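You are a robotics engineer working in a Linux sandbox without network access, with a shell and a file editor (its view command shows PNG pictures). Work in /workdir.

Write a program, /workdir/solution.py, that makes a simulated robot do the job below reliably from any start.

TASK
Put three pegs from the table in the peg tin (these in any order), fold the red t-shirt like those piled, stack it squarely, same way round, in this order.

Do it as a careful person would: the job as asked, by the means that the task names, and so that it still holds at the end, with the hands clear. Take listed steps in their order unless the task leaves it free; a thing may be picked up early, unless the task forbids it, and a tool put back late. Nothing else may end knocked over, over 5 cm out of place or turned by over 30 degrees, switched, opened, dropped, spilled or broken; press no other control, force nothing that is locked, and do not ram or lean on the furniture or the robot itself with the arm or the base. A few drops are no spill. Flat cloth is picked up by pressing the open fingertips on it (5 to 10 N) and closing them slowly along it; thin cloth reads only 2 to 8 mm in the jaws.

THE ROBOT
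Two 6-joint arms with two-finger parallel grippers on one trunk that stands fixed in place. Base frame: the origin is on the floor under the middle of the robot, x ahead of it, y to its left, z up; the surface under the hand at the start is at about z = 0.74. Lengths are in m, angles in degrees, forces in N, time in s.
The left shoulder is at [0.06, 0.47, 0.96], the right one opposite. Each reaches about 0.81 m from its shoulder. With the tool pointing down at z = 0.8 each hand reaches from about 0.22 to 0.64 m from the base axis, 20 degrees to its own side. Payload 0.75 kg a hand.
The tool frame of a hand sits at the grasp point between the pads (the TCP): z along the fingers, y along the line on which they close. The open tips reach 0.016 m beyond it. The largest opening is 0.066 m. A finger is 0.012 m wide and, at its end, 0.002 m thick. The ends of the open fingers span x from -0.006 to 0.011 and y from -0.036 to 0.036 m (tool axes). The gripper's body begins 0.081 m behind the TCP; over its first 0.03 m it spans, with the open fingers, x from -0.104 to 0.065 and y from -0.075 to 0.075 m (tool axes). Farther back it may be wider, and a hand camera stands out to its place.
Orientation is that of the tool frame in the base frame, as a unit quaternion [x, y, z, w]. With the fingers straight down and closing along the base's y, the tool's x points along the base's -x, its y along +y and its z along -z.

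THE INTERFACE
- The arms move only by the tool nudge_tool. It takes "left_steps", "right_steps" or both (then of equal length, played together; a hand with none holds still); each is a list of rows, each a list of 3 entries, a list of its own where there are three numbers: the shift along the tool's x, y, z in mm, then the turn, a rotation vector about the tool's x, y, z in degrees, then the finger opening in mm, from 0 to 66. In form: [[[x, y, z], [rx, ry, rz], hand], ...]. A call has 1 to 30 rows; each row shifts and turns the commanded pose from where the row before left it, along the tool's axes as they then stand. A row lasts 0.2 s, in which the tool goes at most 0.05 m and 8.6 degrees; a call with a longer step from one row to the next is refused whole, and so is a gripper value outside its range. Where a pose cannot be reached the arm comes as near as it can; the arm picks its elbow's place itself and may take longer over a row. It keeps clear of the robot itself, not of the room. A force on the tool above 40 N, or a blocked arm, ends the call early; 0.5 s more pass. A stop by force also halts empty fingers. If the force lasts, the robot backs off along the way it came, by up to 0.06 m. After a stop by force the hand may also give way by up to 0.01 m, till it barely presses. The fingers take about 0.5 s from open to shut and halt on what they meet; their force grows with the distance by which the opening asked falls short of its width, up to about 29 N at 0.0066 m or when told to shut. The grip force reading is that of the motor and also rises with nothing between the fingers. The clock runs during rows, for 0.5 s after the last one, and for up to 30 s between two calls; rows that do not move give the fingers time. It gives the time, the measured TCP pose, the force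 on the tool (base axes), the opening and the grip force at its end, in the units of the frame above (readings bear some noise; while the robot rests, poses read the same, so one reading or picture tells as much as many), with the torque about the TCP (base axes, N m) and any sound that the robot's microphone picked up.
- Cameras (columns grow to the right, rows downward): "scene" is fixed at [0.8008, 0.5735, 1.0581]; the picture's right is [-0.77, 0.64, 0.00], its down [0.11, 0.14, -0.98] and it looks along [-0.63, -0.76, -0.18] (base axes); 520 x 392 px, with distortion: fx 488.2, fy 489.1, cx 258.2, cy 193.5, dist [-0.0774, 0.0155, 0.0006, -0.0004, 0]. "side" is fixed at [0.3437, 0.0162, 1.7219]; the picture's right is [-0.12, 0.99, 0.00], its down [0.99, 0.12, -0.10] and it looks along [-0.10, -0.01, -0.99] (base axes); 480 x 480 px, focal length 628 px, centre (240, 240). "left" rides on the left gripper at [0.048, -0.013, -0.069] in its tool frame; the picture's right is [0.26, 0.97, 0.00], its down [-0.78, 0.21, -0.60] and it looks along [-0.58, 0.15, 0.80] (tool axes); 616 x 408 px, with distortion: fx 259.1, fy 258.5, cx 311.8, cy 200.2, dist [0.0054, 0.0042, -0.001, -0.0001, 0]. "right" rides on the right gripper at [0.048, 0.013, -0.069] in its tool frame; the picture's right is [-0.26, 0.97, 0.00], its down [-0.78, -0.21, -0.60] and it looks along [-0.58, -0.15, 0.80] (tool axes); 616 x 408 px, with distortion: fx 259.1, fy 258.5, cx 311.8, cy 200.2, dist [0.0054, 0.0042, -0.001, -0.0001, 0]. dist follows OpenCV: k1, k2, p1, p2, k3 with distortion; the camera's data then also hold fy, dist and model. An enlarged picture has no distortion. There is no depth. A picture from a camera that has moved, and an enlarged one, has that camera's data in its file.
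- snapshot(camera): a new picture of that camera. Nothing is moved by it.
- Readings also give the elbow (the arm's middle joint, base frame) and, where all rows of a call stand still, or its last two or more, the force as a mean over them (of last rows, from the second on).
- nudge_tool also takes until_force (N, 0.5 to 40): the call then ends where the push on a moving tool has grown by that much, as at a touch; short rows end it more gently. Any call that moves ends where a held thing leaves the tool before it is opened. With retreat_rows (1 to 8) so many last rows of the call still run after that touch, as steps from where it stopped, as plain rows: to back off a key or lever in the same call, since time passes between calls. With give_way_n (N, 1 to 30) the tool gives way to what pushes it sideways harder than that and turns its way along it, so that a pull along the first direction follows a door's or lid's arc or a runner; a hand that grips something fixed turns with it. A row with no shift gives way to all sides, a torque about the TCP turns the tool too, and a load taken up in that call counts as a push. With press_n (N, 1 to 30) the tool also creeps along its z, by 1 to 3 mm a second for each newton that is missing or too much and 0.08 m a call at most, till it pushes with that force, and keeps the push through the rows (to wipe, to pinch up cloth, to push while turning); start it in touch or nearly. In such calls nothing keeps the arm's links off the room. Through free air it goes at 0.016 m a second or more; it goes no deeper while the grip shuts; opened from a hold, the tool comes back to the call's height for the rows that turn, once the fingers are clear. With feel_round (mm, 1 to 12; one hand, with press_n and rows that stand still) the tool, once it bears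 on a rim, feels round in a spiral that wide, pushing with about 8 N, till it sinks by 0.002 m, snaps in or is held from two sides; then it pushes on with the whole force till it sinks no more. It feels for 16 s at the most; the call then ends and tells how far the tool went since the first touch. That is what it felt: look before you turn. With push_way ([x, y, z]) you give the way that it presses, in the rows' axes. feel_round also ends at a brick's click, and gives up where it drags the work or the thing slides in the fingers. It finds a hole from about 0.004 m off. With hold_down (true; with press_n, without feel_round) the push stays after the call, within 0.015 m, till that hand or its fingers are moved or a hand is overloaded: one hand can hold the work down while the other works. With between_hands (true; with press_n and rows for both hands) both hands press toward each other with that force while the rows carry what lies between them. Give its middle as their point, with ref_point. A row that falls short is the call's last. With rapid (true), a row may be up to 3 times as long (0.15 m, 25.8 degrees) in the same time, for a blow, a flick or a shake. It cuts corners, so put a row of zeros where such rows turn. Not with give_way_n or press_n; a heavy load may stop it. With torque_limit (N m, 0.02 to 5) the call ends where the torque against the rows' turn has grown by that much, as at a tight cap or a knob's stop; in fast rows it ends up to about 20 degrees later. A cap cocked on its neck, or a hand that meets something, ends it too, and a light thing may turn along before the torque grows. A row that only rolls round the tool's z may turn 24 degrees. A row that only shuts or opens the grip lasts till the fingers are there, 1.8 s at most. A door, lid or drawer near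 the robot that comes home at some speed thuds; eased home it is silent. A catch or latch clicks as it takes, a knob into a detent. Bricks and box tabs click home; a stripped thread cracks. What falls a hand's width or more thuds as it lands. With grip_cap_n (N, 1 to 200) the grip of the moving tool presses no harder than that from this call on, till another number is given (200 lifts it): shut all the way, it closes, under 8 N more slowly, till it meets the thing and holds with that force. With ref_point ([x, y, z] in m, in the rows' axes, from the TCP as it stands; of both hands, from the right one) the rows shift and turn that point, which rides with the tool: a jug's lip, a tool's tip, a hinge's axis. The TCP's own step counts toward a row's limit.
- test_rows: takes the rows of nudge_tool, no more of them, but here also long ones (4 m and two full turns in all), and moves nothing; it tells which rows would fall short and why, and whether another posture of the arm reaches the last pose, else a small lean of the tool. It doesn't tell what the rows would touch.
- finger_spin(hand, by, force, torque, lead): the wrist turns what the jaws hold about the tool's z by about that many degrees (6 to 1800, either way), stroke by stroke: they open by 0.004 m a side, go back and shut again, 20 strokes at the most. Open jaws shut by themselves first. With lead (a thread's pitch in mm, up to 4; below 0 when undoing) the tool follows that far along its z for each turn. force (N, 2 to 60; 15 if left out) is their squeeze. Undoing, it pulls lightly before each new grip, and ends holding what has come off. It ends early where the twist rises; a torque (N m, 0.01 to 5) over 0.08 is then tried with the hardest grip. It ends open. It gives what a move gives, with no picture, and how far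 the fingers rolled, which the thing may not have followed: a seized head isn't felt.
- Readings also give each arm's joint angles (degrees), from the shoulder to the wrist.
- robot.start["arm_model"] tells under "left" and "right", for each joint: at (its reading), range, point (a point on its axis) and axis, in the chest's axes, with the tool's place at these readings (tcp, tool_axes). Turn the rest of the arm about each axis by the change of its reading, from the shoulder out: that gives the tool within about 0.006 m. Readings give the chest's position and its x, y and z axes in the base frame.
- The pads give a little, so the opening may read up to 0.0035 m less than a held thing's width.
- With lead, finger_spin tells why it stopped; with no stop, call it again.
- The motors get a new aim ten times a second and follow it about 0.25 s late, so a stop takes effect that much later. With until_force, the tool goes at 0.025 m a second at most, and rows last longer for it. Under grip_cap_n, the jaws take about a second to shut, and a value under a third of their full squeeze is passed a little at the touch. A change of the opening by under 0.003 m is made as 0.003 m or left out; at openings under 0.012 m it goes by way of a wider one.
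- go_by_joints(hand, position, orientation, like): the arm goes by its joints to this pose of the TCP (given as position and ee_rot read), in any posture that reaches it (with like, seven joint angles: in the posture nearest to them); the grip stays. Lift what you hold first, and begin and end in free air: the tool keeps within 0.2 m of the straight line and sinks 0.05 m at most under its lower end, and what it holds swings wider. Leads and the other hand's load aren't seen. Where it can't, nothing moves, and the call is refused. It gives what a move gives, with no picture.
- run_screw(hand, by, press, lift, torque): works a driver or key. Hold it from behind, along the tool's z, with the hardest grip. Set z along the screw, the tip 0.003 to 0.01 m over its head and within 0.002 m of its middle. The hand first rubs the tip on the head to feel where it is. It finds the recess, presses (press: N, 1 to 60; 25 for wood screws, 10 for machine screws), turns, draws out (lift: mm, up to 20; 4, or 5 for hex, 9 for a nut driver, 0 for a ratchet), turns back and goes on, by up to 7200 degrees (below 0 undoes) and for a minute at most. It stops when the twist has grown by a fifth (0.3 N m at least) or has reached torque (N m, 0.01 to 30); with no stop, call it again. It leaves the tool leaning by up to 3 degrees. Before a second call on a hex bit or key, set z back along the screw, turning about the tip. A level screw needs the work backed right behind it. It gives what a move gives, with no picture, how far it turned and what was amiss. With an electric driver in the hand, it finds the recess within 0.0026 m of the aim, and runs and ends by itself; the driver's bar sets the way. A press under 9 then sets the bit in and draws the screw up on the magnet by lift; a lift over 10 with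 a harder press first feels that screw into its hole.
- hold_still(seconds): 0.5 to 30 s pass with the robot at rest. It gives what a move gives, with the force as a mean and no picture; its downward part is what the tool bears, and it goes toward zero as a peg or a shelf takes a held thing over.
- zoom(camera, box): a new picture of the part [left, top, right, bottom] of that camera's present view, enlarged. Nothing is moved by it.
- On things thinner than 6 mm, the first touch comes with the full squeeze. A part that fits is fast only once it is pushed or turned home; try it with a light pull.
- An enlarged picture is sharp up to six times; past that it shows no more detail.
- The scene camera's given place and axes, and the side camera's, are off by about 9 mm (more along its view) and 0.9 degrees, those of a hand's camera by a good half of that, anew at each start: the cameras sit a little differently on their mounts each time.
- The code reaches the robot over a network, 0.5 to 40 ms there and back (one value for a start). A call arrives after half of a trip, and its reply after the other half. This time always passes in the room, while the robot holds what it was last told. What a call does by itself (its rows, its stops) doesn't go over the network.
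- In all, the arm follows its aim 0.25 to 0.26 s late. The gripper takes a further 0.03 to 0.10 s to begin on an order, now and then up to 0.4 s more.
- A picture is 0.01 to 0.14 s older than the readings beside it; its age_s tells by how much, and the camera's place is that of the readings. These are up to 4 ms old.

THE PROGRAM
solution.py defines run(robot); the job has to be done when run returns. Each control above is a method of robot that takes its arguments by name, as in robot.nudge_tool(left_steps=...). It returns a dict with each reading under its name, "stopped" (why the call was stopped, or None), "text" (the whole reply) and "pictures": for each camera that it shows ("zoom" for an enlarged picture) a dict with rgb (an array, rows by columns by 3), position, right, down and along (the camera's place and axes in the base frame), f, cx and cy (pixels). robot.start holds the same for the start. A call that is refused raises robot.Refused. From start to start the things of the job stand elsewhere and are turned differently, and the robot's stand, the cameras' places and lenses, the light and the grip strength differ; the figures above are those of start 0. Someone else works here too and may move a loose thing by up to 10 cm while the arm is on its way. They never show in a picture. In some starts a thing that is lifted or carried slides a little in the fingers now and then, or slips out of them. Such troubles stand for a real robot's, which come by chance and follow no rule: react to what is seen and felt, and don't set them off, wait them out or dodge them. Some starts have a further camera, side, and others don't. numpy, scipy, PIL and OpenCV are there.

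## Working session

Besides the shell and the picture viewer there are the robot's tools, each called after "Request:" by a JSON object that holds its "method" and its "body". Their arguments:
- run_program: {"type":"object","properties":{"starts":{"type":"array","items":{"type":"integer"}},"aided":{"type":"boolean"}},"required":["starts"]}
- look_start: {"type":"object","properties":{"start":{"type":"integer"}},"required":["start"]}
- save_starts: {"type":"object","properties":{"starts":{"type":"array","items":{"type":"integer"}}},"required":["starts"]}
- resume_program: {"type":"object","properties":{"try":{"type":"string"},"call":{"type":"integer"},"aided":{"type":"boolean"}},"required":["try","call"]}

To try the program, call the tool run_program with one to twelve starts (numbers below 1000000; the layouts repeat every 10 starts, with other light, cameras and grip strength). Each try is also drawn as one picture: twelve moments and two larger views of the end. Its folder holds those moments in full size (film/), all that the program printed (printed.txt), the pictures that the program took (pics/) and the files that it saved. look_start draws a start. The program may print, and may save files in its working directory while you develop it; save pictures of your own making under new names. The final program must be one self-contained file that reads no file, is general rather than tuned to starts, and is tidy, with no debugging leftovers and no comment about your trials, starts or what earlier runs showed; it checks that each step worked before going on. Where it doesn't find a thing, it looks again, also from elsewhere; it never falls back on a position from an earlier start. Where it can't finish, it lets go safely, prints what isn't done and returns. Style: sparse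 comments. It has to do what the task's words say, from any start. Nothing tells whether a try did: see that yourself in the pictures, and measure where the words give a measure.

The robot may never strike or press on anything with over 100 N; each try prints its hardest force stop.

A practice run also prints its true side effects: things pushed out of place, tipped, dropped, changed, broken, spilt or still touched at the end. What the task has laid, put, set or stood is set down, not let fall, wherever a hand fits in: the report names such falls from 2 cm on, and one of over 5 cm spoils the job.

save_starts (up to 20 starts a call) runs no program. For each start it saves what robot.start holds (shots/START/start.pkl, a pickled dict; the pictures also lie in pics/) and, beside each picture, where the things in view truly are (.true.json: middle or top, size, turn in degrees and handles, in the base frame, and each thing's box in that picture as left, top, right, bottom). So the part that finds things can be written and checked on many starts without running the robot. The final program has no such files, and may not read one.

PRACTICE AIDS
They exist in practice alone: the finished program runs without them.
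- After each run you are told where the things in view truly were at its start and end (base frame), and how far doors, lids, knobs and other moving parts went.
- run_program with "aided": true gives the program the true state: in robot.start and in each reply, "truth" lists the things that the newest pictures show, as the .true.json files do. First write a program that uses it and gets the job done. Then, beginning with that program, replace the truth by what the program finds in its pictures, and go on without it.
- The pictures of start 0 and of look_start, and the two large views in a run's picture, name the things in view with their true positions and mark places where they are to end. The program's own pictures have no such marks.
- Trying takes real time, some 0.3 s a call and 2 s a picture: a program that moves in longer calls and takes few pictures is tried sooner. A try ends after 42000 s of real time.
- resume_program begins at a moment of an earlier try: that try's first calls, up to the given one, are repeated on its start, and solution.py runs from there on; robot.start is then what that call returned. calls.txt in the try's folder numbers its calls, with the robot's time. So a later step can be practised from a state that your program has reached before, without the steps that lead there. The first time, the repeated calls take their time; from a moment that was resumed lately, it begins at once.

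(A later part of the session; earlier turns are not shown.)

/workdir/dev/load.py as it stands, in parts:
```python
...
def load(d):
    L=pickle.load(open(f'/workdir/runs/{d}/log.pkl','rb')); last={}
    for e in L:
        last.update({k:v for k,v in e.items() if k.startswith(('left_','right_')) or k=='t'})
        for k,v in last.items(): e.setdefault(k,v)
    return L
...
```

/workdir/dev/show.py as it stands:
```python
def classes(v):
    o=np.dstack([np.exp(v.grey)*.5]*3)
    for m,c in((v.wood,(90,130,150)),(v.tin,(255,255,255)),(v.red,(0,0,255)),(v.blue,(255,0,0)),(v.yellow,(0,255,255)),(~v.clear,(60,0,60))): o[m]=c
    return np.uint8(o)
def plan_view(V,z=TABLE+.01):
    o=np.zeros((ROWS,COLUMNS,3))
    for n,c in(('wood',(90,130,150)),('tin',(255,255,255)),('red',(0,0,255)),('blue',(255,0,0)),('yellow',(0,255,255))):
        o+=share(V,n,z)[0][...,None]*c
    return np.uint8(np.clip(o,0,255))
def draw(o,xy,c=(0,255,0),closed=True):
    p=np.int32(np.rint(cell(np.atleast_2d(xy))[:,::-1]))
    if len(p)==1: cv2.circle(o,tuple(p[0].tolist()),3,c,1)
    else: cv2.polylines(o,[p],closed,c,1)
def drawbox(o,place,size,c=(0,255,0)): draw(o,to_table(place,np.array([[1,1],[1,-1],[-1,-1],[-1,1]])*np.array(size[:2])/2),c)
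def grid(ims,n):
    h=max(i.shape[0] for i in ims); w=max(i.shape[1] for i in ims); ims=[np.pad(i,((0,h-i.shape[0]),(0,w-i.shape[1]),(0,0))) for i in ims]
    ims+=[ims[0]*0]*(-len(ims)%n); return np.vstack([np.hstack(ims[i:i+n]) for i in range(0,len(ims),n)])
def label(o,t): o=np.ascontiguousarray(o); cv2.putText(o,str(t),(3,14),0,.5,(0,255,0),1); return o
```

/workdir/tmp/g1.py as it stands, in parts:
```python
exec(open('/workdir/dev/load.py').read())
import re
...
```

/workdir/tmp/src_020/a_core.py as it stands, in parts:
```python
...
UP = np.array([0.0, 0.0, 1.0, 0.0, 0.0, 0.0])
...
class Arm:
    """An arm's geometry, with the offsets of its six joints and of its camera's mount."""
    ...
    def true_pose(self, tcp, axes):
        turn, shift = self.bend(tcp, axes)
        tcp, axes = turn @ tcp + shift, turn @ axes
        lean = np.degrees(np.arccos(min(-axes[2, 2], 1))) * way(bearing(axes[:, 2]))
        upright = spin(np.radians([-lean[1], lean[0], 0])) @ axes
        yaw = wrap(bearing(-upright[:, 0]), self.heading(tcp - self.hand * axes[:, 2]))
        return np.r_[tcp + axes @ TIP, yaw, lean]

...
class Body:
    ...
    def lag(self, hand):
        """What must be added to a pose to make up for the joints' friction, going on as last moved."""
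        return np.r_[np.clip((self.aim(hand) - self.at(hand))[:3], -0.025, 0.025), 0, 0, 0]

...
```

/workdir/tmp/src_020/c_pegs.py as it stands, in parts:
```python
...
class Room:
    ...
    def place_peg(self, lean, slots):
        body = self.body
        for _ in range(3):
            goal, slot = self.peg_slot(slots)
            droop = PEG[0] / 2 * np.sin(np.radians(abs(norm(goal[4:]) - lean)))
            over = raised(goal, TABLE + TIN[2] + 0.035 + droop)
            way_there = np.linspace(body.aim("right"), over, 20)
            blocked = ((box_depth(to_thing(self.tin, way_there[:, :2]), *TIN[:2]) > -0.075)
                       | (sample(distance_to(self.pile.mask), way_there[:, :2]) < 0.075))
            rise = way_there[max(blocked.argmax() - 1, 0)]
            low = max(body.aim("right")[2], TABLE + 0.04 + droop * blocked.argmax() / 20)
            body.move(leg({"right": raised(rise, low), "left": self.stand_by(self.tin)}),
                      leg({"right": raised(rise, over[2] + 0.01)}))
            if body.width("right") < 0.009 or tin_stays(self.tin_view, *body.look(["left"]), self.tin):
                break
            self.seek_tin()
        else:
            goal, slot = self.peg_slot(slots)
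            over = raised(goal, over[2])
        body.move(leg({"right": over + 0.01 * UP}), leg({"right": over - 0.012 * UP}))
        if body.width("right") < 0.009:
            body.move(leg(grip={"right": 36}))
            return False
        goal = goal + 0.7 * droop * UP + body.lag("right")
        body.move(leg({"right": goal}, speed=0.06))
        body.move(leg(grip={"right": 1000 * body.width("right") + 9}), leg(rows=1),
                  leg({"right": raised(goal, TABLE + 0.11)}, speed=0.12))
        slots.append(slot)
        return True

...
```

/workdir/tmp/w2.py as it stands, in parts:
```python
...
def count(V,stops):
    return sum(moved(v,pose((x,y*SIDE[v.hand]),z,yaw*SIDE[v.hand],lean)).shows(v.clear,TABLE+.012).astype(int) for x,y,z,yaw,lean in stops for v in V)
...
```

```bash
cd /workdir; cat > tmp/p48.py <<'E'
exec(open('/workdir/dev/load.py').read())
L=load('020_start107')
for e in L:
    if e['n'] in (51,52):
        a=Arm('right',L[0]); a.offsets=e['offsets']['right']
        print(e['n'],a.true_pose(np.array(e['right_position']),Rotation.from_quat(e['right_ee_rot']).as_matrix()).round(3),e['right_force'],e['right_ft_torque'],e['right_gripper_width'],e['right_joint angles'],e['text'][:300].replace('\n',' | '))
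        print([(t['centre'],t['yaw']) for t in e['truth'] if t['name']=='peg'])
E
python tmp/p48.py; grep -A1 "pick_peg<stow" runs/019_start47/log.txt | grep "^     r" | tail -4
```

```text
51 [  0.22   -0.213   0.752 102.817 -31.185   9.334] [3.8, -2.4, 10.7] [-0.19, -0.07, 0.02] 0.0356 [39.7, 29.7, 0.0, 119.8, 34.1, 53.7, -91.1] t: 70.6 | left_position: [0.3567, 0.1718, 1.059] | left_ee_rot: [0.623, 0.782, 0.021, 0.01] | left_force: [0.1, -0.1, -0.5] | left_ft_torque: [-0.07, 0.01, -0.01] | left_gripper_width: 0.066 | left_finger_force: 0.0 | left_joint angles: [46.4, 11.5, 0.0, 75.3, -2.6, 92.3, -30.9] | left_elbow: [0.142, 0.3841, 1.242]
[([0.441, -0.145, 0.752], -35.0), ([0.418, -0.159, 0.752], 148.0), ([0.222, -0.21, 0.748], 102.0)]
52 [  0.218  -0.213   0.752 102.674 -31.776   9.385] [1.5, -1.1, 5.5] [-0.1, 0.18, 0.06] 0.0141 [39.8, 29.8, 0.0, 119.9, 34.7, 54.0, -91.3] t: 72.9 | left_position: [0.3567, 0.1718, 1.059] | left_ee_rot: [0.623, 0.782, 0.021, 0.01] | left_force: [0.3, 0.3, -0.2] | left_ft_torque: [-0.06, 0.0, 0.04] | left_gripper_width: 0.066 | left_finger_force: 0.0 | left_joint angles: [46.4, 11.5, 0.0, 75.3, -2.6, 92.3, -30.9] | left_elbow: [0.142, 0.3841, 1.242] | ri
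[([0.441, -0.145, 0.752], -35.0), ([0.418, -0.159, 0.752], 148.0), ([0.223, -0.207, 0.748], 108.0)]
     r [0.236, -0.094, 0.782] [83.0, -19.0, -4.0] e [2.0, -4.0, -9.0] F [0.5, 1.3, -2.3] w 14.6
     r [0.261, -0.24, 0.799] [103.0, -34.0, 18.0] e [6.0, 2.0, 5.0] F [0.3, 0.0, 2.1] w 63.8
     r [0.211, -0.219, 0.746] [104.0, -34.0, 18.0] e [10.0, 2.0, 7.0] F [3.4, -4.3, 14.6] w 35.0
     r [0.211, -0.219, 0.783] [104.0, -34.0, 18.0] e [5.0, 2.0, -1.0] F [3.6, 1.9, -5.2] w 13.9
```

```bash
cd /workdir; python - <<'E'
def sub(f,a,b):
    f='src/'+f; s=open(f).read(); assert s.count(a)==1,(f,a,s.count(a)); open(f,'w').write(s.replace(a,b))
sub('c_pegs.py','goal + 0.7 * droop * UP + body.lag("right")','goal + (0.4 * droop - 0.002) * UP + body.lag("right")')
E
cat > dev/exp19.py <<'E'
def peek(tag,cams=()): pass
CLOSE=(); LIMIT=16000
E
bash dev/build.sh dev/exp19.py; python dev/fake.py 46 | tail -3; rm -rf tmp/src_021; cp -r src tmp/src_021
```

```text
Done.
46 sim 363.0 real 48 cloth [-0.113 -0.093] [0.113 0.093] pegs in 3
```

Request:
{"method": "run_program", "body": {"starts": [52,53,54,55,56,57,58,59,60,61,62,63], "aided": false}}

```text
start 52: the program ran to its end; ended at 496 s after 379 calls; force stops 2, the hardest at 48 N; side effects: none; picture: runs/021_start52/film.png
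truly, at the start (base frame, m): peg middle [0.258, -0.195, 0.748], turned -74.0 degrees; peg tin top [0.666, -0.174, 0.744], turned -2.0 degrees; peg middle [0.321, -0.187, 0.748], turned -62.0 degrees; peg middle [0.326, -0.266, 0.748], turned -165.0 degrees; red t-shirt middle [0.389, 0.129, 0.773], its own corners (two of the hem, then the upper outer ends) [[0.326, 0.058, 0.742], [0.329, 0.235, 0.745], [0.393, 0.198, 0.741], [0.389, 0.108, 0.741]], the middle of its top edge [0.415, 0.191, 0.742], 18% lying open; peg jaw middle [0.334, -0.275, 0.748], turned to -0.0 degrees (shut 0.0, open 17.0); folded yellow t-shirt middle [0.374, -0.487, 0.771], turned -63.0 degrees; peg jaw middle [0.327, -0.177, 0.748], turned to -0.0 degrees (shut 0.0, open 17.0); folded blue t-shirt middle [0.377, -0.499, 0.75], turned -66.0 degrees; peg jaw middle [0.267, -0.187, 0.748], turned to -0.0 degrees (shut 0.0, open 17.0); peg tin middle [0.666, -0.174, 0.76], turned -2.0 degrees
truly, at the end (base frame, m): peg middle [0.658, -0.194, 0.752], turned -165.0 degrees; peg tin top [0.668, -0.182, 0.744], turned -2.0 degrees; peg middle [0.658, -0.158, 0.752], turned -167.0 degrees; peg middle [0.673, -0.179, 0.747], turned -168.0 degrees; red t-shirt middle [0.363, -0.479, 0.796], its own corners (two of the hem, then the upper outer ends) [[0.415, -0.437, 0.792], [0.402, -0.467, 0.793], [0.391, -0.49, 0.8], [0.36, -0.453, 0.794]], the middle of its top edge [0.476, -0.436, 0.783], 29% lying open; folded yellow t-shirt middle [0.382, -0.476, 0.771], turned -65.0 degrees; folded blue t-shirt middle [0.381, -0.48, 0.75], turned -65.0 degrees
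truly, parts that move: peg jaw turns from 0 (shut) to 17 (open) degrees: -0 at the start, -0 to -0 on the way, -0 at the end; peg jaw turns from 0 (shut) to 17 (open) degrees: -0 at the start, -0 to -0 on the way, -0 at the end; peg jaw turns from 0 (shut) to 17 (open) degrees: -0 at the start, -0 to -0 on the way, -0 at the end; peg jaw turns from 0 (shut) to 17 (open) degrees: -0 at the start, -0 to -0 on the way, -0 at the end; peg jaw turns from 0 (shut) to 17 (open) degrees: -0 at the start, -0 to -0 on the way, -0 at the end; peg jaw turns from 0 (shut) to 17 (open) degrees: -0 at the start, -0 to -0 on the way, -0 at the end; peg jaw turns from 0 (shut) to 17 (open) degrees: -0 at the start, -0 to -0 on the way, -0 at the end; peg jaw turns from 0 (shut) to 17 (open) degrees: -0 at the start, -0 to -0 on the way, -0 at the end
Stopped: the shirt doesn't lie squarely on the pile.
Not done: shirt stacked.

start 53: the program ran to its end; ended at 750 s after 535 calls; force stops 3, the hardest at 54 N; side effects: peg tin was pushed out of place; picture: runs/021_start53/film.png
truly, at the start (base frame, m): peg middle [0.31, -0.233, 0.748], turned 17.0 degrees; peg tin top [0.441, -0.056, 0.744], turned -111.0 degrees; peg middle [0.259, -0.169, 0.748], turned -142.0 degrees; peg middle [0.325, -0.15, 0.748], turned -87.0 degrees; red t-shirt middle [0.429, 0.186, 0.773], its own corners (two of the hem, then the upper outer ends) [[0.35, 0.134, 0.742], [0.398, 0.304, 0.745], [0.451, 0.251, 0.741], [0.423, 0.165, 0.741]], the middle of its top edge [0.47, 0.24, 0.742], 18% lying open; peg jaw middle [0.302, -0.225, 0.748], turned to -0.0 degrees (shut 0.0, open 17.0); folded yellow t-shirt middle [0.42, -0.393, 0.771], turned -95.0 degrees; peg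 jaw middle [0.335, -0.144, 0.748], turned to -0.0 degrees (shut 0.0, open 17.0); peg jaw middle [0.269, -0.174, 0.748], turned to -0.0 degrees (shut 0.0, open 17.0); folded blue t-shirt middle [0.418, -0.405, 0.75], turned -98.0 degrees; peg tin middle [0.441, -0.056, 0.76], turned -111.0 degrees
truly, at the end (base frame, m): peg middle [0.658, -0.328, 0.752], turned -97.0 degrees; peg tin top [0.646, -0.331, 0.744], turned -109.0 degrees; peg middle [0.626, -0.328, 0.752], turned -97.0 degrees; peg middle [0.666, -0.337, 0.768], turned 83.0 degrees; red t-shirt middle [0.552, 0.005, 0.752], its own corners (two of the hem, then the upper outer ends) [[0.33, -0.052, 0.744], [0.377, 0.101, 0.742], [0.65, 0.124, 0.741], [0.553, -0.101, 0.757]], the middle of its top edge [0.653, -0.037, 0.763], 55% lying open; folded yellow t-shirt middle [0.42, -0.393, 0.771], turned -95.0 degrees; folded blue t-shirt middle [0.418, -0.405, 0.75], turned -98.0 degrees
truly, parts that move: peg jaw turns from 0 (shut) to 17 (open) degrees: -0 at the start, -0 to -0 on the way, -0 at the end; peg jaw turns from 0 (shut) to 17 (open) degrees: -0 at the start, -0 to -0 on the way, -0 at the end; peg jaw turns from 0 (shut) to 17 (open) degrees: -0 at the start, -0 to -0 on the way, -0 at the end; peg jaw turns from 0 (shut) to 17 (open) degrees: -0 at the start, -0 to -0 on the way, -0 at the end; peg jaw turns from 0 (shut) to 17 (open) degrees: -0 at the start, -0 to -0 on the way, -0 at the end; peg jaw turns from 0 (shut) to 17 (open) degrees: -0 at the start, -0 to -0 on the way, -0 at the end; peg jaw turns from 0 (shut) to 17 (open) degrees: -0 at the start, -0 to -0 on the way, -0 at the end; peg jaw turns from 0 (shut) to 17 (open) degrees: -0 at the start, -0 to -0 on the way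, -0 at the end
Stopped: the shirt couldn't be laid out flat.
Not done: shirt folded, shirt stacked, tin back in its place.

start 54: the program ran to its end; ended at 480 s after 377 calls; force stops 5, the hardest at 48 N; side effects: tee pile was pushed out of place; picture: runs/021_start54/film.png
truly, at the start (base frame, m): peg middle [0.351, -0.191, 0.748], turned -176.0 degrees; peg tin top [0.724, -0.215, 0.744], turned -2.0 degrees; peg middle [0.332, -0.124, 0.748], turned -69.0 degrees; peg middle [0.277, -0.195, 0.748], turned -89.0 degrees; red t-shirt middle [0.451, 0.157, 0.773], its own corners (two of the hem, then the upper outer ends) [[0.434, 0.064, 0.742], [0.344, 0.216, 0.745], [0.419, 0.218, 0.741], [0.462, 0.138, 0.741]], the middle of its top edge [0.44, 0.223, 0.742], 18% lying open; peg jaw middle [0.34, -0.116, 0.748], turned to -0.0 degrees (shut 0.0, open 17.0); peg jaw middle [0.357, -0.201, 0.748], turned to -0.0 degrees (shut 0.0, open 17.0); peg jaw middle [0.287, -0.189, 0.748], turned to -0.0 degrees (shut 0.0, open 17.0); folded yellow t-shirt middle [0.489, -0.375, 0.771], turned -103.0 degrees; folded blue t-shirt middle [0.486, -0.385, 0.75], turned -106.0 degrees
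truly, at the end (base frame, m): peg middle [0.711, -0.232, 0.752], turned 179.0 degrees; peg tin top [0.721, -0.221, 0.744], turned -3.0 degrees; peg middle [0.709, -0.204, 0.752], turned -168.0 degrees; peg middle [0.731, -0.234, 0.768], turned 178.0 degrees; red t-shirt middle [0.478, -0.151, 0.795], its own corners (two of the hem, then the upper outer ends) [[0.549, -0.117, 0.79], [0.508, -0.162, 0.796], [0.485, -0.156, 0.795], [0.461, -0.132, 0.799]], the middle of its top edge [0.596, -0.126, 0.783], 28% lying open; folded yellow t-shirt middle [0.495, -0.153, 0.771], turned -75.0 degrees; folded blue t-shirt middle [0.493, -0.152, 0.75], turned -74.0 degrees
truly, parts that move: peg jaw turns from 0 (shut) to 17 (open) degrees: -0 at the start, -0 to -0 on the way, -0 at the end; peg jaw turns from 0 (shut) to 17 (open) degrees: -0 at the start, -0 to -0 on the way, -0 at the end; peg jaw turns from 0 (shut) to 17 (open) degrees: -0 at the start, -0 to -0 on the way, -0 at the end; peg jaw turns from 0 (shut) to 17 (open) degrees: -0 at the start, -0 to -0 on the way, -0 at the end; peg jaw turns from 0 (shut) to 17 (open) degrees: -0 at the start, -0 to -0 on the way, -0 at the end; peg jaw turns from 0 (shut) to 17 (open) degrees: -0 at the start, -0 to -0 on the way, -0 at the end; peg jaw turns from 0 (shut) to 17 (open) degrees: -0 at the start, -0 to -0 on the way, -0 at the end; peg jaw turns from 0 (shut) to 17 (open) degrees: -0 at the start, -0 to -0 on the way, -0 at the end
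Stopped: the shirt doesn't lie squarely on the pile.
Not done: shirt stacked, pile back in its place.

start 55: the program ran to its end; ended at 404 s after 315 calls; force stops 0; side effects: none; picture: runs/021_start55/film.png
truly, at the start (base frame, m): peg middle [0.357, -0.278, 0.748], turned 179.0 degrees; peg tin top [0.433, -0.059, 0.744], turned -5.0 degrees; peg middle [0.34, -0.179, 0.748], turned -92.0 degrees; peg middle [0.278, -0.142, 0.748], turned 158.0 degrees; red t-shirt middle [0.414, 0.184, 0.773], its own corners (two of the hem, then the upper outer ends) [[0.339, 0.125, 0.742], [0.373, 0.299, 0.745], [0.43, 0.251, 0.741], [0.41, 0.163, 0.741]], the middle of its top edge [0.45, 0.241, 0.742], 19% lying open; peg tin middle [0.433, -0.059, 0.76], turned -5.0 degrees; peg jaw middle [0.279, -0.154, 0.748], turned to -0.0 degrees (shut 0.0, open 17.0); peg jaw middle [0.351, -0.174, 0.748], turned to -0.0 degrees (shut 0.0, open 17.0); peg jaw middle [0.362, -0.288, 0.748], turned to -0.0 degrees (shut 0.0, open 17.0); folded yellow t-shirt middle [0.403, -0.425, 0.771], turned -77.0 degrees; folded blue t-shirt middle [0.405, -0.428, 0.75], turned -79.0 degrees
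truly, at the end (base frame, m): peg middle [0.447, -0.039, 0.752], turned 159.0 degrees; peg tin top [0.434, -0.062, 0.744], turned -5.0 degrees; peg middle [0.424, -0.072, 0.752], turned 162.0 degrees; peg middle [0.428, -0.035, 0.768], turned 163.0 degrees; red t-shirt middle [0.398, -0.419, 0.796], its own corners (two of the hem, then the upper outer ends) [[0.457, -0.404, 0.791], [0.461, -0.422, 0.794], [0.42, -0.409, 0.787], [0.388, -0.428, 0.792]], the middle of its top edge [0.515, -0.409, 0.783], 27% lying open; peg jaw middle [0.426, -0.083, 0.752], turned to -0.0 degrees (shut 0.0, open 17.0); peg jaw middle [0.43, -0.046, 0.768], turned to -0.0 degrees (shut 0.0, open 17.0); peg tin middle [0.434, -0.062, 0.76], turned -5.0 degrees; peg jaw middle [0.448, -0.051, 0.752], turned to -0.0 degrees (shut 0.0, open 17.0); folded yellow t-shirt middle [0.41, -0.415, 0.771], turned -82.0 degrees; folded blue t-shirt middle [0.413, -0.411, 0.75], turned -83.0 degrees
truly, parts that move: peg jaw turns from 0 (shut) to 17 (open) degrees: -0 at the start, -0 to -0 on the way, -0 at the end; peg jaw turns from 0 (shut) to 17 (open) degrees: -0 at the start, -0 to -0 on the way, -0 at the end; peg jaw turns from 0 (shut) to 17 (open) degrees: -0 at the start, -0 to -0 on the way, -0 at the end; peg jaw turns from 0 (shut) to 17 (open) degrees: -0 at the start, -0 to -0 on the way, -0 at the end; peg jaw turns from 0 (shut) to 17 (open) degrees: -0 at the start, -0 to -0 on the way, -0 at the end; peg jaw turns from 0 (shut) to 17 (open) degrees: -0 at the start, -0 to -0 on the way, -0 at the end; peg jaw turns from 0 (shut) to 17 (open) degrees: -0 at the start, -0 to -0 on the way, -0 at the end; peg jaw turns from 0 (shut) to 17 (open) degrees: -0 at the start, -0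 to -0 on the way, -0 at the end
Done.

start 56: the program ran to its end; ended at 400 s after 314 calls; force stops 0; side effects: none; picture: runs/021_start56/film.png
truly, at the start (base frame, m): peg middle [0.325, -0.361, 0.748], turned -162.0 degrees; peg tin top [0.614, -0.096, 0.744], turned 93.0 degrees; peg middle [0.327, -0.242, 0.748], turned 58.0 degrees; peg middle [0.391, -0.249, 0.748], turned -69.0 degrees; red t-shirt middle [0.356, 0.101, 0.773], its own corners (two of the hem, then the upper outer ends) [[0.311, 0.018, 0.742], [0.274, 0.191, 0.745], [0.345, 0.169, 0.741], [0.361, 0.08, 0.741]], the middle of its top edge [0.368, 0.168, 0.742], 18% lying open; peg jaw middle [0.333, -0.37, 0.748], turned to -0.0 degrees (shut 0.0, open 17.0); folded yellow t-shirt middle [0.462, -0.544, 0.771], turned -81.0 degrees; peg jaw middle [0.399, -0.241, 0.748], turned to -0.0 degrees (shut 0.0, open 17.0); folded blue t-shirt middle [0.464, -0.547, 0.75], turned -84.0 degrees; peg jaw middle [0.315, -0.241, 0.748], turned to -0.0 degrees (shut 0.0, open 17.0); peg tin middle [0.614, -0.096, 0.76], turned 93.0 degrees
truly, at the end (base frame, m): peg middle [0.604, -0.105, 0.752], turned -139.0 degrees; peg tin top [0.615, -0.096, 0.744], turned 93.0 degrees; peg middle [0.626, -0.078, 0.752], turned 42.0 degrees; peg middle [0.61, -0.11, 0.764], turned -131.0 degrees; red t-shirt middle [0.454, -0.538, 0.795], its own corners (two of the hem, then the upper outer ends) [[0.509, -0.504, 0.794], [0.505, -0.528, 0.787], [0.466, -0.546, 0.797], [0.486, -0.583, 0.796]], the middle of its top edge [0.567, -0.521, 0.791], 27% lying open; peg jaw middle [0.621, -0.112, 0.765], turned to -0.0 degrees (shut 0.0, open 17.0)
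truly, parts that move: peg jaw turns from 0 (shut) to 17 (open) degrees: -0 at the start, -0 to -0 on the way, -0 at the end; peg jaw turns from 0 (shut) to 17 (open) degrees: -0 at the start, -0 to -0 on the way, -0 at the end; peg jaw turns from 0 (shut) to 17 (open) degrees: -0 at the start, -0 to -0 on the way, -0 at the end; peg jaw turns from 0 (shut) to 17 (open) degrees: -0 at the start, -0 to -0 on the way, -0 at the end; peg jaw turns from 0 (shut) to 17 (open) degrees: -0 at the start, -0 to -0 on the way, -0 at the end; peg jaw turns from 0 (shut) to 17 (open) degrees: -0 at the start, -0 to -0 on the way, -0 at the end; peg jaw turns from 0 (shut) to 17 (open) degrees: -0 at the start, -0 to -0 on the way, -0 at the end; peg jaw turns from 0 (shut) to 17 (open) degrees: -0 at the start, -0 to -0 on the way, -0 at the end
Done.

start 57: the program ran to its end; ended at 399 s after 304 calls; force stops 0; side effects: none; picture: runs/021_start57/film.png
truly, at the start (base frame, m): peg middle [0.293, -0.2, 0.748], turned 14.0 degrees; peg tin top [0.431, -0.156, 0.744], turned -21.0 degrees; peg middle [0.236, -0.09, 0.748], turned -97.0 degrees; peg middle [0.222, -0.21, 0.748], turned 102.0 degrees; red t-shirt middle [0.294, 0.139, 0.773], its own corners (two of the hem, then the upper outer ends) [[0.265, 0.049, 0.742], [0.198, 0.213, 0.745], [0.272, 0.204, 0.741], [0.303, 0.119, 0.741]], the middle of its top edge [0.294, 0.206, 0.742], 18% lying open; folded yellow t-shirt middle [0.37, -0.382, 0.771], turned -79.0 degrees; peg jaw middle [0.286, -0.191, 0.748], turned to -0.0 degrees (shut 0.0, open 17.0); peg tin middle [0.431, -0.156, 0.76], turned -21.0 degrees; peg jaw middle [0.213, -0.217, 0.748], turned to -0.0 degrees (shut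 0.0, open 17.0); folded blue t-shirt middle [0.372, -0.384, 0.75], turned -82.0 degrees; peg jaw middle [0.246, -0.086, 0.748], turned to -0.0 degrees (shut 0.0, open 17.0)
truly, at the end (base frame, m): peg middle [0.448, -0.148, 0.752], turned -38.0 degrees; peg tin top [0.434, -0.159, 0.744], turned -21.0 degrees; peg middle [0.421, -0.167, 0.752], turned 146.0 degrees; peg middle [0.428, -0.15, 0.747], turned -45.0 degrees; red t-shirt middle [0.36, -0.376, 0.797], its own corners (two of the hem, then the upper outer ends) [[0.42, -0.34, 0.79], [0.419, -0.373, 0.8], [0.36, -0.466, 0.79], [0.347, -0.366, 0.789]], the middle of its top edge [0.474, -0.356, 0.783], 27% lying open; peg jaw middle [0.42, -0.179, 0.752], turned to -0.0 degrees (shut 0.0, open 17.0); peg jaw middle [0.424, -0.146, 0.757], turned to -0.0 degrees (shut 0.0, open 17.0); peg tin middle [0.434, -0.159, 0.76], turned -21.0 degrees; peg jaw middle [0.45, -0.137, 0.752], turned to -0.0 degrees (shut 0.0, open 17.0); folded yellow t-shirt middle [0.376, -0.376, 0.771], turned -84.0 degrees; folded blue t-shirt middle [0.378, -0.373, 0.75], turned -86.0 degrees
truly, parts that move: peg jaw turns from 0 (shut) to 17 (open) degrees: -0 at the start, -0 to -0 on the way, -0 at the end; peg jaw turns from 0 (shut) to 17 (open) degrees: -0 at the start, -0 to -0 on the way, -0 at the end; peg jaw turns from 0 (shut) to 17 (open) degrees: -0 at the start, -0 to -0 on the way, -0 at the end; peg jaw turns from 0 (shut) to 17 (open) degrees: -0 at the start, -0 to -0 on the way, -0 at the end; peg jaw turns from 0 (shut) to 17 (open) degrees: -0 at the start, -0 to -0 on the way, -0 at the end; peg jaw turns from 0 (shut) to 17 (open) degrees: -0 at the start, -0 to -0 on the way, -0 at the end; peg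 jaw turns from 0 (shut) to 17 (open) degrees: -0 at the start, -0 to -0 on the way, -0 at the end; peg jaw turns from 0 (shut) to 17 (open) degrees: -0 at the start, -0 to -0 on the way, -0 at the end
Done.

start 58: the program ran to its end; ended at 411 s after 324 calls; force stops 1, the hardest at 40 N; side effects: tee pile was pushed out of place; tee is still touched; picture: runs/021_start58/film.png
truly, at the start (base frame, m): peg middle [0.274, -0.14, 0.748], turned -104.0 degrees; peg tin top [0.469, -0.159, 0.744], turned -123.0 degrees; peg middle [0.351, -0.148, 0.748], turned -81.0 degrees; peg middle [0.321, -0.228, 0.748], turned 4.0 degrees; red t-shirt middle [0.431, 0.138, 0.773], its own corners (two of the hem, then the upper outer ends) [[0.382, 0.057, 0.742], [0.354, 0.231, 0.745], [0.424, 0.206, 0.741], [0.435, 0.117, 0.741]], the middle of its top edge [0.446, 0.204, 0.742], 18% lying open; folded yellow t-shirt middle [0.466, -0.4, 0.771], turned -72.0 degrees; folded blue t-shirt middle [0.468, -0.405, 0.75], turned -74.0 degrees; peg jaw middle [0.315, -0.218, 0.748], turned to -0.0 degrees (shut 0.0, open 17.0); peg tin middle [0.469, -0.159, 0.76], turned -123.0 degrees; peg jaw middle [0.36, -0.141, 0.748], turned to -0.0 degrees (shut 0.0, open 17.0); peg jaw middle [0.285, -0.138, 0.748], turned to -0.0 degrees (shut 0.0, open 17.0)
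truly, at the end (base frame, m): peg middle [0.502, -0.157, 0.752], turned -107.0 degrees; peg tin top [0.479, -0.165, 0.744], turned -122.0 degrees; peg middle [0.468, -0.161, 0.752], turned 71.0 degrees; peg middle [0.484, -0.169, 0.747], turned -112.0 degrees; red t-shirt middle [0.293, -0.487, 0.796], its own corners (two of the hem, then the upper outer ends) [[0.336, -0.514, 0.792], [0.323, -0.518, 0.796], [0.296, -0.509, 0.789], [0.296, -0.489, 0.799]], the middle of its top edge [0.381, -0.569, 0.783], 29% lying open; peg jaw middle [0.456, -0.163, 0.752], turned to -0.0 degrees (shut 0.0, open 17.0); peg jaw middle [0.486, -0.164, 0.757], turned to -0.0 degrees (shut 0.0, open 17.0); peg tin middle [0.479, -0.165, 0.76], turned -122.0 degrees; peg jaw middle [0.514, -0.155, 0.752], turned to -0.0 degrees (shut 0.0, open 17.0); folded yellow t-shirt middle [0.309, -0.495, 0.771], turned -132.0 degrees; folded blue t-shirt middle [0.304, -0.493, 0.75], turned -132.0 degrees
truly, parts that move: peg jaw turns from 0 (shut) to 17 (open) degrees: -0 at the start, -0 to -0 on the way, -0 at the end; peg jaw turns from 0 (shut) to 17 (open) degrees: -0 at the start, -0 to -0 on the way, -0 at the end; peg jaw turns from 0 (shut) to 17 (open) degrees: -0 at the start, -0 to -0 on the way, -0 at the end; peg jaw turns from 0 (shut) to 17 (open) degrees: -0 at the start, -0 to -0 on the way, -0 at the end; peg jaw turns from 0 (shut) to 17 (open) degrees: -0 at the start, -0 to -0 on the way, -0 at the end; peg jaw turns from 0 (shut) to 17 (open) degrees: -0 at the start, -0 to -0 on the way, -0 at the end; peg jaw turns from 0 (shut) to 17 (open) degrees: -0 at the start, -0 to -0 on the way, -0 at the end; peg jaw turns from 0 (shut) to 17 (open) degrees: -0 at the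 start, -0 to -0 on the way, -0 at the end
Not done: pile back in its place.

start 59: the program ran to its end; ended at 437 s after 345 calls; force stops 0; side effects: none; picture: runs/021_start59/film.png
truly, at the start (base frame, m): peg middle [0.327, -0.089, 0.748], turned -74.0 degrees; peg tin top [0.663, -0.11, 0.744], turned -9.0 degrees; peg middle [0.291, -0.192, 0.748], turned 178.0 degrees; peg middle [0.262, -0.116, 0.748], turned -90.0 degrees; red t-shirt middle [0.348, 0.241, 0.773], its own corners (two of the hem, then the upper outer ends) [[0.323, 0.15, 0.742], [0.247, 0.31, 0.745], [0.322, 0.305, 0.741], [0.357, 0.222, 0.741]], the middle of its top edge [0.344, 0.308, 0.742], 18% lying open; peg jaw middle [0.296, -0.202, 0.748], turned to -0.0 degrees (shut 0.0, open 17.0); peg jaw middle [0.272, -0.111, 0.748], turned to -0.0 degrees (shut 0.0, open 17.0); peg jaw middle [0.335, -0.081, 0.748], turned to -0.0 degrees (shut 0.0, open 17.0); folded yellow t-shirt middle [0.383, -0.341, 0.771], turned -74.0 degrees; folded blue t-shirt middle [0.385, -0.344, 0.75], turned -76.0 degrees
truly, at the end (base frame, m): peg middle [0.642, -0.11, 0.752], turned -144.0 degrees; peg tin top [0.664, -0.115, 0.744], turned -10.0 degrees; peg middle [0.678, -0.116, 0.752], turned -145.0 degrees; peg middle [0.646, -0.109, 0.768], turned -144.0 degrees; red t-shirt middle [0.368, -0.339, 0.796], its own corners (two of the hem, then the upper outer ends) [[0.445, -0.307, 0.792], [0.434, -0.319, 0.787], [0.382, -0.415, 0.796], [0.345, -0.296, 0.79]], the middle of its top edge [0.482, -0.314, 0.783], 27% lying open; folded yellow t-shirt middle [0.388, -0.336, 0.771], turned -78.0 degrees; folded blue t-shirt middle [0.39, -0.329, 0.75], turned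 -79.0 degrees
truly, parts that move: peg jaw turns from 0 (shut) to 17 (open) degrees: -0 at the start, -0 to -0 on the way, -0 at the end; peg jaw turns from 0 (shut) to 17 (open) degrees: -0 at the start, -0 to -0 on the way, -0 at the end; peg jaw turns from 0 (shut) to 17 (open) degrees: -0 at the start, -0 to -0 on the way, -0 at the end; peg jaw turns from 0 (shut) to 17 (open) degrees: -0 at the start, -0 to -0 on the way, -0 at the end; peg jaw turns from 0 (shut) to 17 (open) degrees: -0 at the start, -0 to -0 on the way, -0 at the end; peg jaw turns from 0 (shut) to 17 (open) degrees: -0 at the start, -0 to -0 on the way, -0 at the end; peg jaw turns from 0 (shut) to 17 (open) degrees: -0 at the start, -0 to -0 on the way, -0 at the end; peg jaw turns from 0 (shut) to 17 (open) degrees: -0 at the start, -0 to -0 on the way, -0 at the end
Done.

start 60: the program ran to its end; ended at 404 s after 314 calls; force stops 0; side effects: none; picture: runs/021_start60/film.png
truly, at the start (base frame, m): peg middle [0.299, -0.151, 0.748], turned 75.0 degrees; peg tin top [0.486, -0.113, 0.744], turned 148.0 degrees; peg middle [0.39, -0.256, 0.748], turned -13.0 degrees; peg middle [0.368, -0.158, 0.748], turned -94.0 degrees; red t-shirt middle [0.431, 0.148, 0.773], its own corners (two of the hem, then the upper outer ends) [[0.406, 0.057, 0.742], [0.33, 0.216, 0.745], [0.404, 0.212, 0.741], [0.44, 0.129, 0.741]], the middle of its top edge [0.426, 0.215, 0.742], 18% lying open; peg jaw middle [0.387, -0.245, 0.748], turned to -0.0 degrees (shut 0.0, open 17.0); folded yellow t-shirt middle [0.38, -0.444, 0.771], turned -89.0 degrees; peg jaw middle [0.379, -0.153, 0.748], turned to -0.0 degrees (shut 0.0, open 17.0); folded blue t-shirt middle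 [0.38, -0.453, 0.75], turned -92.0 degrees; peg jaw middle [0.288, -0.153, 0.748], turned to -0.0 degrees (shut 0.0, open 17.0); peg tin middle [0.486, -0.113, 0.76], turned 148.0 degrees
truly, at the end (base frame, m): peg middle [0.509, -0.101, 0.752], turned 134.0 degrees; peg tin top [0.491, -0.116, 0.744], turned 148.0 degrees; peg middle [0.472, -0.128, 0.752], turned -49.0 degrees; peg middle [0.488, -0.101, 0.768], turned -49.0 degrees; red t-shirt middle [0.369, -0.45, 0.795], its own corners (two of the hem, then the upper outer ends) [[0.452, -0.41, 0.792], [0.414, -0.442, 0.791], [0.389, -0.491, 0.796], [0.393, -0.5, 0.805]], the middle of its top edge [0.48, -0.438, 0.783], 27% lying open; peg jaw middle [0.477, -0.117, 0.752], turned to -0.0 degrees (shut 0.0, open 17.0); peg jaw middle [0.493, -0.091, 0.768], turned to -0.0 degrees (shut 0.0, open 17.0); peg tin middle [0.491, -0.116, 0.76], turned 148.0 degrees; peg jaw middle [0.505, -0.112, 0.752], turned to -0.0 degrees (shut 0.0, open 17.0); folded yellow t-shirt middle [0.38, -0.444, 0.771], turned -90.0 degrees; folded blue t-shirt middle [0.38, -0.447, 0.75], turned -92.0 degrees
truly, parts that move: peg jaw turns from 0 (shut) to 17 (open) degrees: -0 at the start, -0 to -0 on the way, -0 at the end; peg jaw turns from 0 (shut) to 17 (open) degrees: -0 at the start, -0 to -0 on the way, -0 at the end; peg jaw turns from 0 (shut) to 17 (open) degrees: -0 at the start, -0 to -0 on the way, -0 at the end; peg jaw turns from 0 (shut) to 17 (open) degrees: -0 at the start, -0 to -0 on the way, -0 at the end; peg jaw turns from 0 (shut) to 17 (open) degrees: -0 at the start, -0 to -0 on the way, -0 at the end; peg jaw turns from 0 (shut) to 17 (open) degrees: -0 at the start, -0 to -0 on the way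, -0 at the end; peg jaw turns from 0 (shut) to 17 (open) degrees: -0 at the start, -0 to -0 on the way, -0 at the end; peg jaw turns from 0 (shut) to 17 (open) degrees: -0 at the start, -0 to -0 on the way, -0 at the end
Done.

start 61: the program ran to its end; ended at 419 s after 331 calls; force stops 0; side effects: none; picture: runs/021_start61/film.png
truly, at the start (base frame, m): peg middle [0.227, -0.165, 0.748], turned -128.0 degrees; peg tin top [0.693, -0.176, 0.744], turned -46.0 degrees; peg middle [0.265, -0.265, 0.748], turned 54.0 degrees; peg middle [0.33, -0.16, 0.748], turned 71.0 degrees; red t-shirt middle [0.376, 0.122, 0.773], its own corners (two of the hem, then the upper outer ends) [[0.3, 0.065, 0.742], [0.337, 0.237, 0.745], [0.393, 0.188, 0.741], [0.371, 0.101, 0.741]], the middle of its top edge [0.413, 0.178, 0.742], 18% lying open; peg jaw middle [0.254, -0.263, 0.748], turned to -0.0 degrees (shut 0.0, open 17.0); peg jaw middle [0.319, -0.162, 0.748], turned to -0.0 degrees (shut 0.0, open 17.0); peg jaw middle [0.238, -0.168, 0.748], turned to -0.0 degrees (shut 0.0, open 17.0); folded yellow t-shirt middle [0.427, -0.459, 0.771], turned -95.0 degrees; folded blue t-shirt middle [0.425, -0.472, 0.75], turned -97.0 degrees
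truly, at the end (base frame, m): peg middle [0.682, -0.158, 0.752], turned 13.0 degrees; peg tin top [0.692, -0.178, 0.744], turned -46.0 degrees; peg middle [0.719, -0.198, 0.752], turned 14.0 degrees; peg middle [0.693, -0.17, 0.752], turned -164.0 degrees; red t-shirt middle [0.412, -0.448, 0.796], its own corners (two of the hem, then the upper outer ends) [[0.469, -0.401, 0.796], [0.481, -0.492, 0.79], [0.429, -0.511, 0.791], [0.424, -0.468, 0.79]], the middle of its top edge [0.531, -0.457, 0.782], 28% lying open; folded yellow t-shirt middle [0.418, -0.444, 0.771], turned -96.0 degrees; folded blue t-shirt middle [0.418, -0.451, 0.75], turned -97.0 degrees
truly, parts that move: peg jaw turns from 0 (shut) to 17 (open) degrees: -0 at the start, -0 to -0 on the way, -0 at the end; peg jaw turns from 0 (shut) to 17 (open) degrees: -0 at the start, -0 to -0 on the way, -0 at the end; peg jaw turns from 0 (shut) to 17 (open) degrees: -0 at the start, -0 to -0 on the way, -0 at the end; peg jaw turns from 0 (shut) to 17 (open) degrees: -0 at the start, -0 to -0 on the way, -0 at the end; peg jaw turns from 0 (shut) to 17 (open) degrees: -0 at the start, -0 to -0 on the way, -0 at the end; peg jaw turns from 0 (shut) to 17 (open) degrees: -0 at the start, -0 to -0 on the way, -0 at the end; peg jaw turns from 0 (shut) to 17 (open) degrees: -0 at the start, -0 to -0 on the way, -0 at the end; peg jaw turns from 0 (shut) to 17 (open) degrees: -0 at the start, -0 to -0 on the way, -0 at the end
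Done.

start 62: the program ran to its end; ended at 1362 s after 1056 calls; force stops 22, the hardest at 50 N; side effects: none; picture: runs/021_start62/film.png
truly, at the start (base frame, m): peg middle [0.258, -0.195, 0.748], turned -74.0 degrees; peg tin top [0.666, -0.174, 0.744], turned -2.0 degrees; peg middle [0.321, -0.187, 0.748], turned -62.0 degrees; peg middle [0.326, -0.266, 0.748], turned -165.0 degrees; red t-shirt middle [0.389, 0.129, 0.773], its own corners (two of the hem, then the upper outer ends) [[0.326, 0.058, 0.742], [0.329, 0.235, 0.745], [0.393, 0.198, 0.741], [0.389, 0.108, 0.741]], the middle of its top edge [0.415, 0.191, 0.742], 18% lying open; peg jaw middle [0.334, -0.275, 0.748], turned to -0.0 degrees (shut 0.0, open 17.0); peg jaw middle [0.327, -0.177, 0.748], turned to -0.0 degrees (shut 0.0, open 17.0); peg jaw middle [0.267, -0.187, 0.748], turned to -0.0 degrees (shut 0.0, open 17.0); folded yellow t-shirt middle [0.374, -0.487, 0.771], turned -63.0 degrees; folded blue t-shirt middle [0.377, -0.499, 0.75], turned -66.0 degrees; peg tin middle [0.666, -0.174, 0.76], turned -2.0 degrees
truly, at the end (base frame, m): peg middle [0.648, -0.191, 0.752], turned -167.0 degrees; peg tin top [0.667, -0.177, 0.744], turned -2.0 degrees; peg middle [0.649, -0.154, 0.752], turned -167.0 degrees; peg middle [0.663, -0.175, 0.747], turned -169.0 degrees; red t-shirt middle [0.626, 0.017, 0.756], its own corners (two of the hem, then the upper outer ends) [[0.67, 0.045, 0.751], [0.668, 0.02, 0.755], [0.647, -0.021, 0.758], [0.633, 0.047, 0.769]], the middle of its top edge [0.753, 0.024, 0.742], 28% lying open; folded yellow t-shirt middle [0.377, -0.481, 0.771], turned -67.0 degrees; folded blue t-shirt middle [0.379, -0.487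, 0.75], turned -66.0 degrees
truly, parts that move: peg jaw turns from 0 (shut) to 17 (open) degrees: -0 at the start, -0 to -0 on the way, -0 at the end; peg jaw turns from 0 (shut) to 17 (open) degrees: -0 at the start, -0 to -0 on the way, -0 at the end; peg jaw turns from 0 (shut) to 17 (open) degrees: -0 at the start, -0 to -0 on the way, -0 at the end; peg jaw turns from 0 (shut) to 17 (open) degrees: -0 at the start, -0 to -0 on the way, -0 at the end; peg jaw turns from 0 (shut) to 17 (open) degrees: -0 at the start, -0 to -0 on the way, -0 at the end; peg jaw turns from 0 (shut) to 17 (open) degrees: -0 at the start, -0 to -0 on the way, -0 at the end; peg jaw turns from 0 (shut) to 17 (open) degrees: -0 at the start, -0 to -0 on the way, -0 at the end; peg jaw turns from 0 (shut) to 17 (open) degrees: -0 at the start, -0 to -0 on the way, -0 at the end
Stopped: the shirt couldn't be laid out flat.
Not done: shirt folded, shirt stacked.

start 63: the program ran to its end; ended at 440 s after 358 calls; force stops 7, the hardest at 45 N; side effects: peg tin was pushed out of place; tee pile was pushed out of place; picture: runs/021_start63/film.png
truly, at the start (base frame, m): peg middle [0.31, -0.233, 0.748], turned 17.0 degrees; peg tin top [0.441, -0.056, 0.744], turned -111.0 degrees; peg middle [0.259, -0.169, 0.748], turned -142.0 degrees; peg middle [0.325, -0.15, 0.748], turned -87.0 degrees; red t-shirt middle [0.429, 0.186, 0.773], its own corners (two of the hem, then the upper outer ends) [[0.35, 0.134, 0.742], [0.398, 0.304, 0.745], [0.451, 0.251, 0.741], [0.423, 0.165, 0.741]], the middle of its top edge [0.47, 0.24, 0.742], 18% lying open; peg jaw middle [0.302, -0.225, 0.748], turned to -0.0 degrees (shut 0.0, open 17.0); peg jaw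 middle [0.335, -0.144, 0.748], turned to -0.0 degrees (shut 0.0, open 17.0); peg jaw middle [0.269, -0.174, 0.748], turned to -0.0 degrees (shut 0.0, open 17.0); folded yellow t-shirt middle [0.42, -0.393, 0.771], turned -95.0 degrees; peg tin middle [0.441, -0.056, 0.76], turned -111.0 degrees; folded blue t-shirt middle [0.418, -0.405, 0.75], turned -98.0 degrees
truly, at the end (base frame, m): peg middle [0.66, -0.328, 0.752], turned -99.0 degrees; peg tin top [0.651, -0.333, 0.744], turned -109.0 degrees; peg middle [0.629, -0.332, 0.752], turned -90.0 degrees; peg middle [0.666, -0.341, 0.768], turned 81.0 degrees; red t-shirt middle [0.33, -0.008, 0.795], its own corners (two of the hem, then the upper outer ends) [[0.381, -0.001, 0.789], [0.382, -0.015, 0.791], [0.366, -0.027, 0.803], [0.334, 0.001, 0.797]], the middle of its top edge [0.451, -0.005, 0.783], 29% lying open; folded yellow t-shirt middle [0.348, -0.005, 0.771], turned -88.0 degrees; folded blue t-shirt middle [0.349, -0.004, 0.75], turned -88.0 degrees
truly, parts that move: peg jaw turns from 0 (shut) to 17 (open) degrees: -0 at the start, -0 to -0 on the way, -0 at the end; peg jaw turns from 0 (shut) to 17 (open) degrees: -0 at the start, -0 to -0 on the way, -0 at the end; peg jaw turns from 0 (shut) to 17 (open) degrees: -0 at the start, -0 to -0 on the way, -0 at the end; peg jaw turns from 0 (shut) to 17 (open) degrees: -0 at the start, -0 to -0 on the way, -0 at the end; peg jaw turns from 0 (shut) to 17 (open) degrees: -0 at the start, -0 to -0 on the way, -0 at the end; peg jaw turns from 0 (shut) to 17 (open) degrees: -0 at the start, -0 to -0 on the way, -0 at the end; peg jaw turns from 0 (shut) to 17 (open) degrees: -0 at the start, -0 to -0 on the way, -0 at the end; peg jaw turns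 from 0 (shut) to 17 (open) degrees: -0 at the start, -0 to -0 on the way, -0 at the end
Not done: pile back in its place, tin back in its place.
```

```bash
cd /workdir
for s in 52 53 54 58 62 63; do echo == $s; grep "FAILED" runs/021_start$s/log.txt | sed 's/rows [0-9]* //; s/real [0-9]* //; s/the force on the tool passed its limit at/F/; s/(the readings.*//; s/<<module>.*code//; s/; the commanded.*//' | cut -c1-130 | head -26; done; for s in 52 53 54 55 56 57 58 59 60 61 62 63; do grep -o "real [0-9]*" runs/021_start$s/log.txt | tail -1; done | paste -sd' '
```

```text
== 52
#279 slide_pile<fetch_pile<stack<work t 361.2 FAILED stopped in row 3 (right hand): F 48 N 
#289 slide_pile<fetch_pile<stack<work t 374.6 FAILED stopped in row 3 (right hand): F 40 N 
== 53
#324 pinch<take<shake_out<spread t 431.1 FAILED stopped in row 6 (right hand): F 48 N 
#325 pinch<take<shake_out<spread t 432.6 FAILED stopped in row 5 (right hand): F 50 N 
#326 pinch<take<shake_out<spread t 434.1 FAILED stopped in row 5 (right hand): F 54 N 
#329 shake_out<spread<work<<module> t 439.1 FAILED stopped in row 2 (left hand): the held thing left the tool
== 54
#246 slide_pile<fetch_pile<stack<work t 313.3 FAILED stopped in row 3 (right hand): F 48 N 
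#269 slide_pile<fetch_pile<stack<work t 343.5 FAILED stopped in row 3 (right hand): F 48 N 
#280 slide_pile<fetch_pile<stack<work t 357.2 FAILED stopped in row 2 (right hand): F 48 N 
#290 slide_pile<fetch_pile<stack<work t 370.7 FAILED stopped in row 3 (right hand): F 40 N 
#331 slide_pile<return_pile t 427.1 FAILED stopped in row 3 (left hand): F 42 N 
== 58
#265 slide_pile<return_pile t 335.0 FAILED stopped in row 3 (left hand): F 40 N 
== 62
#256 slide_pile<fetch_pile<stack<work t 324.6 FAILED stopped in row 3 (right hand): F 42 N 
#266 slide_pile<fetch_pile<stack<work t 338.0 FAILED stopped in row 3 (right hand): F 40 N 
#276 slide_pile<fetch_pile<stack<work t 351.5 FAILED stopped in row 3 (right hand): F 50 N 
#286 slide_pile<fetch_pile<stack<work t 364.7 FAILED stopped in row 3 (right hand): F 49 N 
#296 slide_pile<fetch_pile<stack<work t 378.2 FAILED stopped in row 3 (right hand): F 46 N 
#350 pinch<take<shake_out<spread t 444.6 FAILED stopped in row 2 (left hand): F 44 N 
#534 slide_pile<fetch_pile<stack<work t 689.8 FAILED stopped in row 3 (right hand): F 48 N 
#544 slide_pile<fetch_pile<stack<work t 703.2 FAILED stopped in row 3 (right hand): F 49 N 
#554 slide_pile<fetch_pile<stack<work t 716.8 FAILED stopped in row 4 (right hand): F 40 N 
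#564 slide_pile<fetch_pile<stack<work t 729.7 FAILED stopped in row 3 (right hand): F 46 N 
#574 slide_pile<fetch_pile<stack<work t 743.0 FAILED stopped in row 3 (right hand): F 48 N 
#584 slide_pile<fetch_pile<stack<work t 756.5 FAILED stopped in row 3 (right hand): F 46 N 
#638 pinch<take<shake_out<spread t 822.7 FAILED stopped in row 4 (left hand): F 42 N 
#664 pinch<take<shake_out<spread t 856.5 FAILED stopped in row 3 (left hand): F 40 N 
#740 pinch<take<shake_out<spread t 956.4 FAILED stopped in row 3 (right hand): F 41 N 
#766 pinch<take<shake_out<spread t 990.1 FAILED stopped in row 4 (right hand): F 40 N 
#792 pinch<take<shake_out<spread t 1023.9 FAILED stopped in row 3 (left hand): F 40 N 
#818 pinch<take<shake_out<spread t 1057.9 FAILED stopped in row 2 (left hand): F 40 N 
#819 pinch<take<shake_out<spread t 1059.0 FAILED None 
#822 pinch<take<shake_out<spread t 1064.0 FAILED None 
#823 pinch<take<shake_out<spread t 1065.5 FAILED None 
#825 pinch<take<shake_out<spread t 1068.6 FAILED stopped in row 3 (right hand): F 40 N 
#826 pinch<take<shake_out<spread t 1069.8 FAILED None 
#827 pinch<take<shake_out<spread t 1071.2 FAILED None 
#845 pinch<take<shake_out<spread t 1090.5 FAILED None 
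#846 pinch<take<shake_out<spread t 1091.9 FAILED None 
== 63
#287 slide_pile<return_pile t 360.4 FAILED stopped in row 3 (left hand): F 42 N 
#297 slide_pile<return_pile t 371.7 FAILED stopped in row 3 (left hand): F 44 N 
#307 slide_pile<return_pile t 383.1 FAILED stopped in row 3 (left hand): F 40 N 
#317 slide_pile<return_pile t 394.4 FAILED stopped in row 3 (left hand): F 40 N 
#327 slide_pile<return_pile t 405.6 FAILED stopped in row 3 (left hand): F 41 N 
#337 slide_pile<return_pile t 416.9 FAILED stopped in row 3 (left hand): F 45 N 
#347 slide_pile<return_pile t 428.5 FAILED stopped in row 3 (left hand): F 40 N 
real 5056 real 10170 real 4745 real 4452 real 4536 real 4456 real 4981 real 4590 real 4372 real 4343 real 15297 real 4325
```

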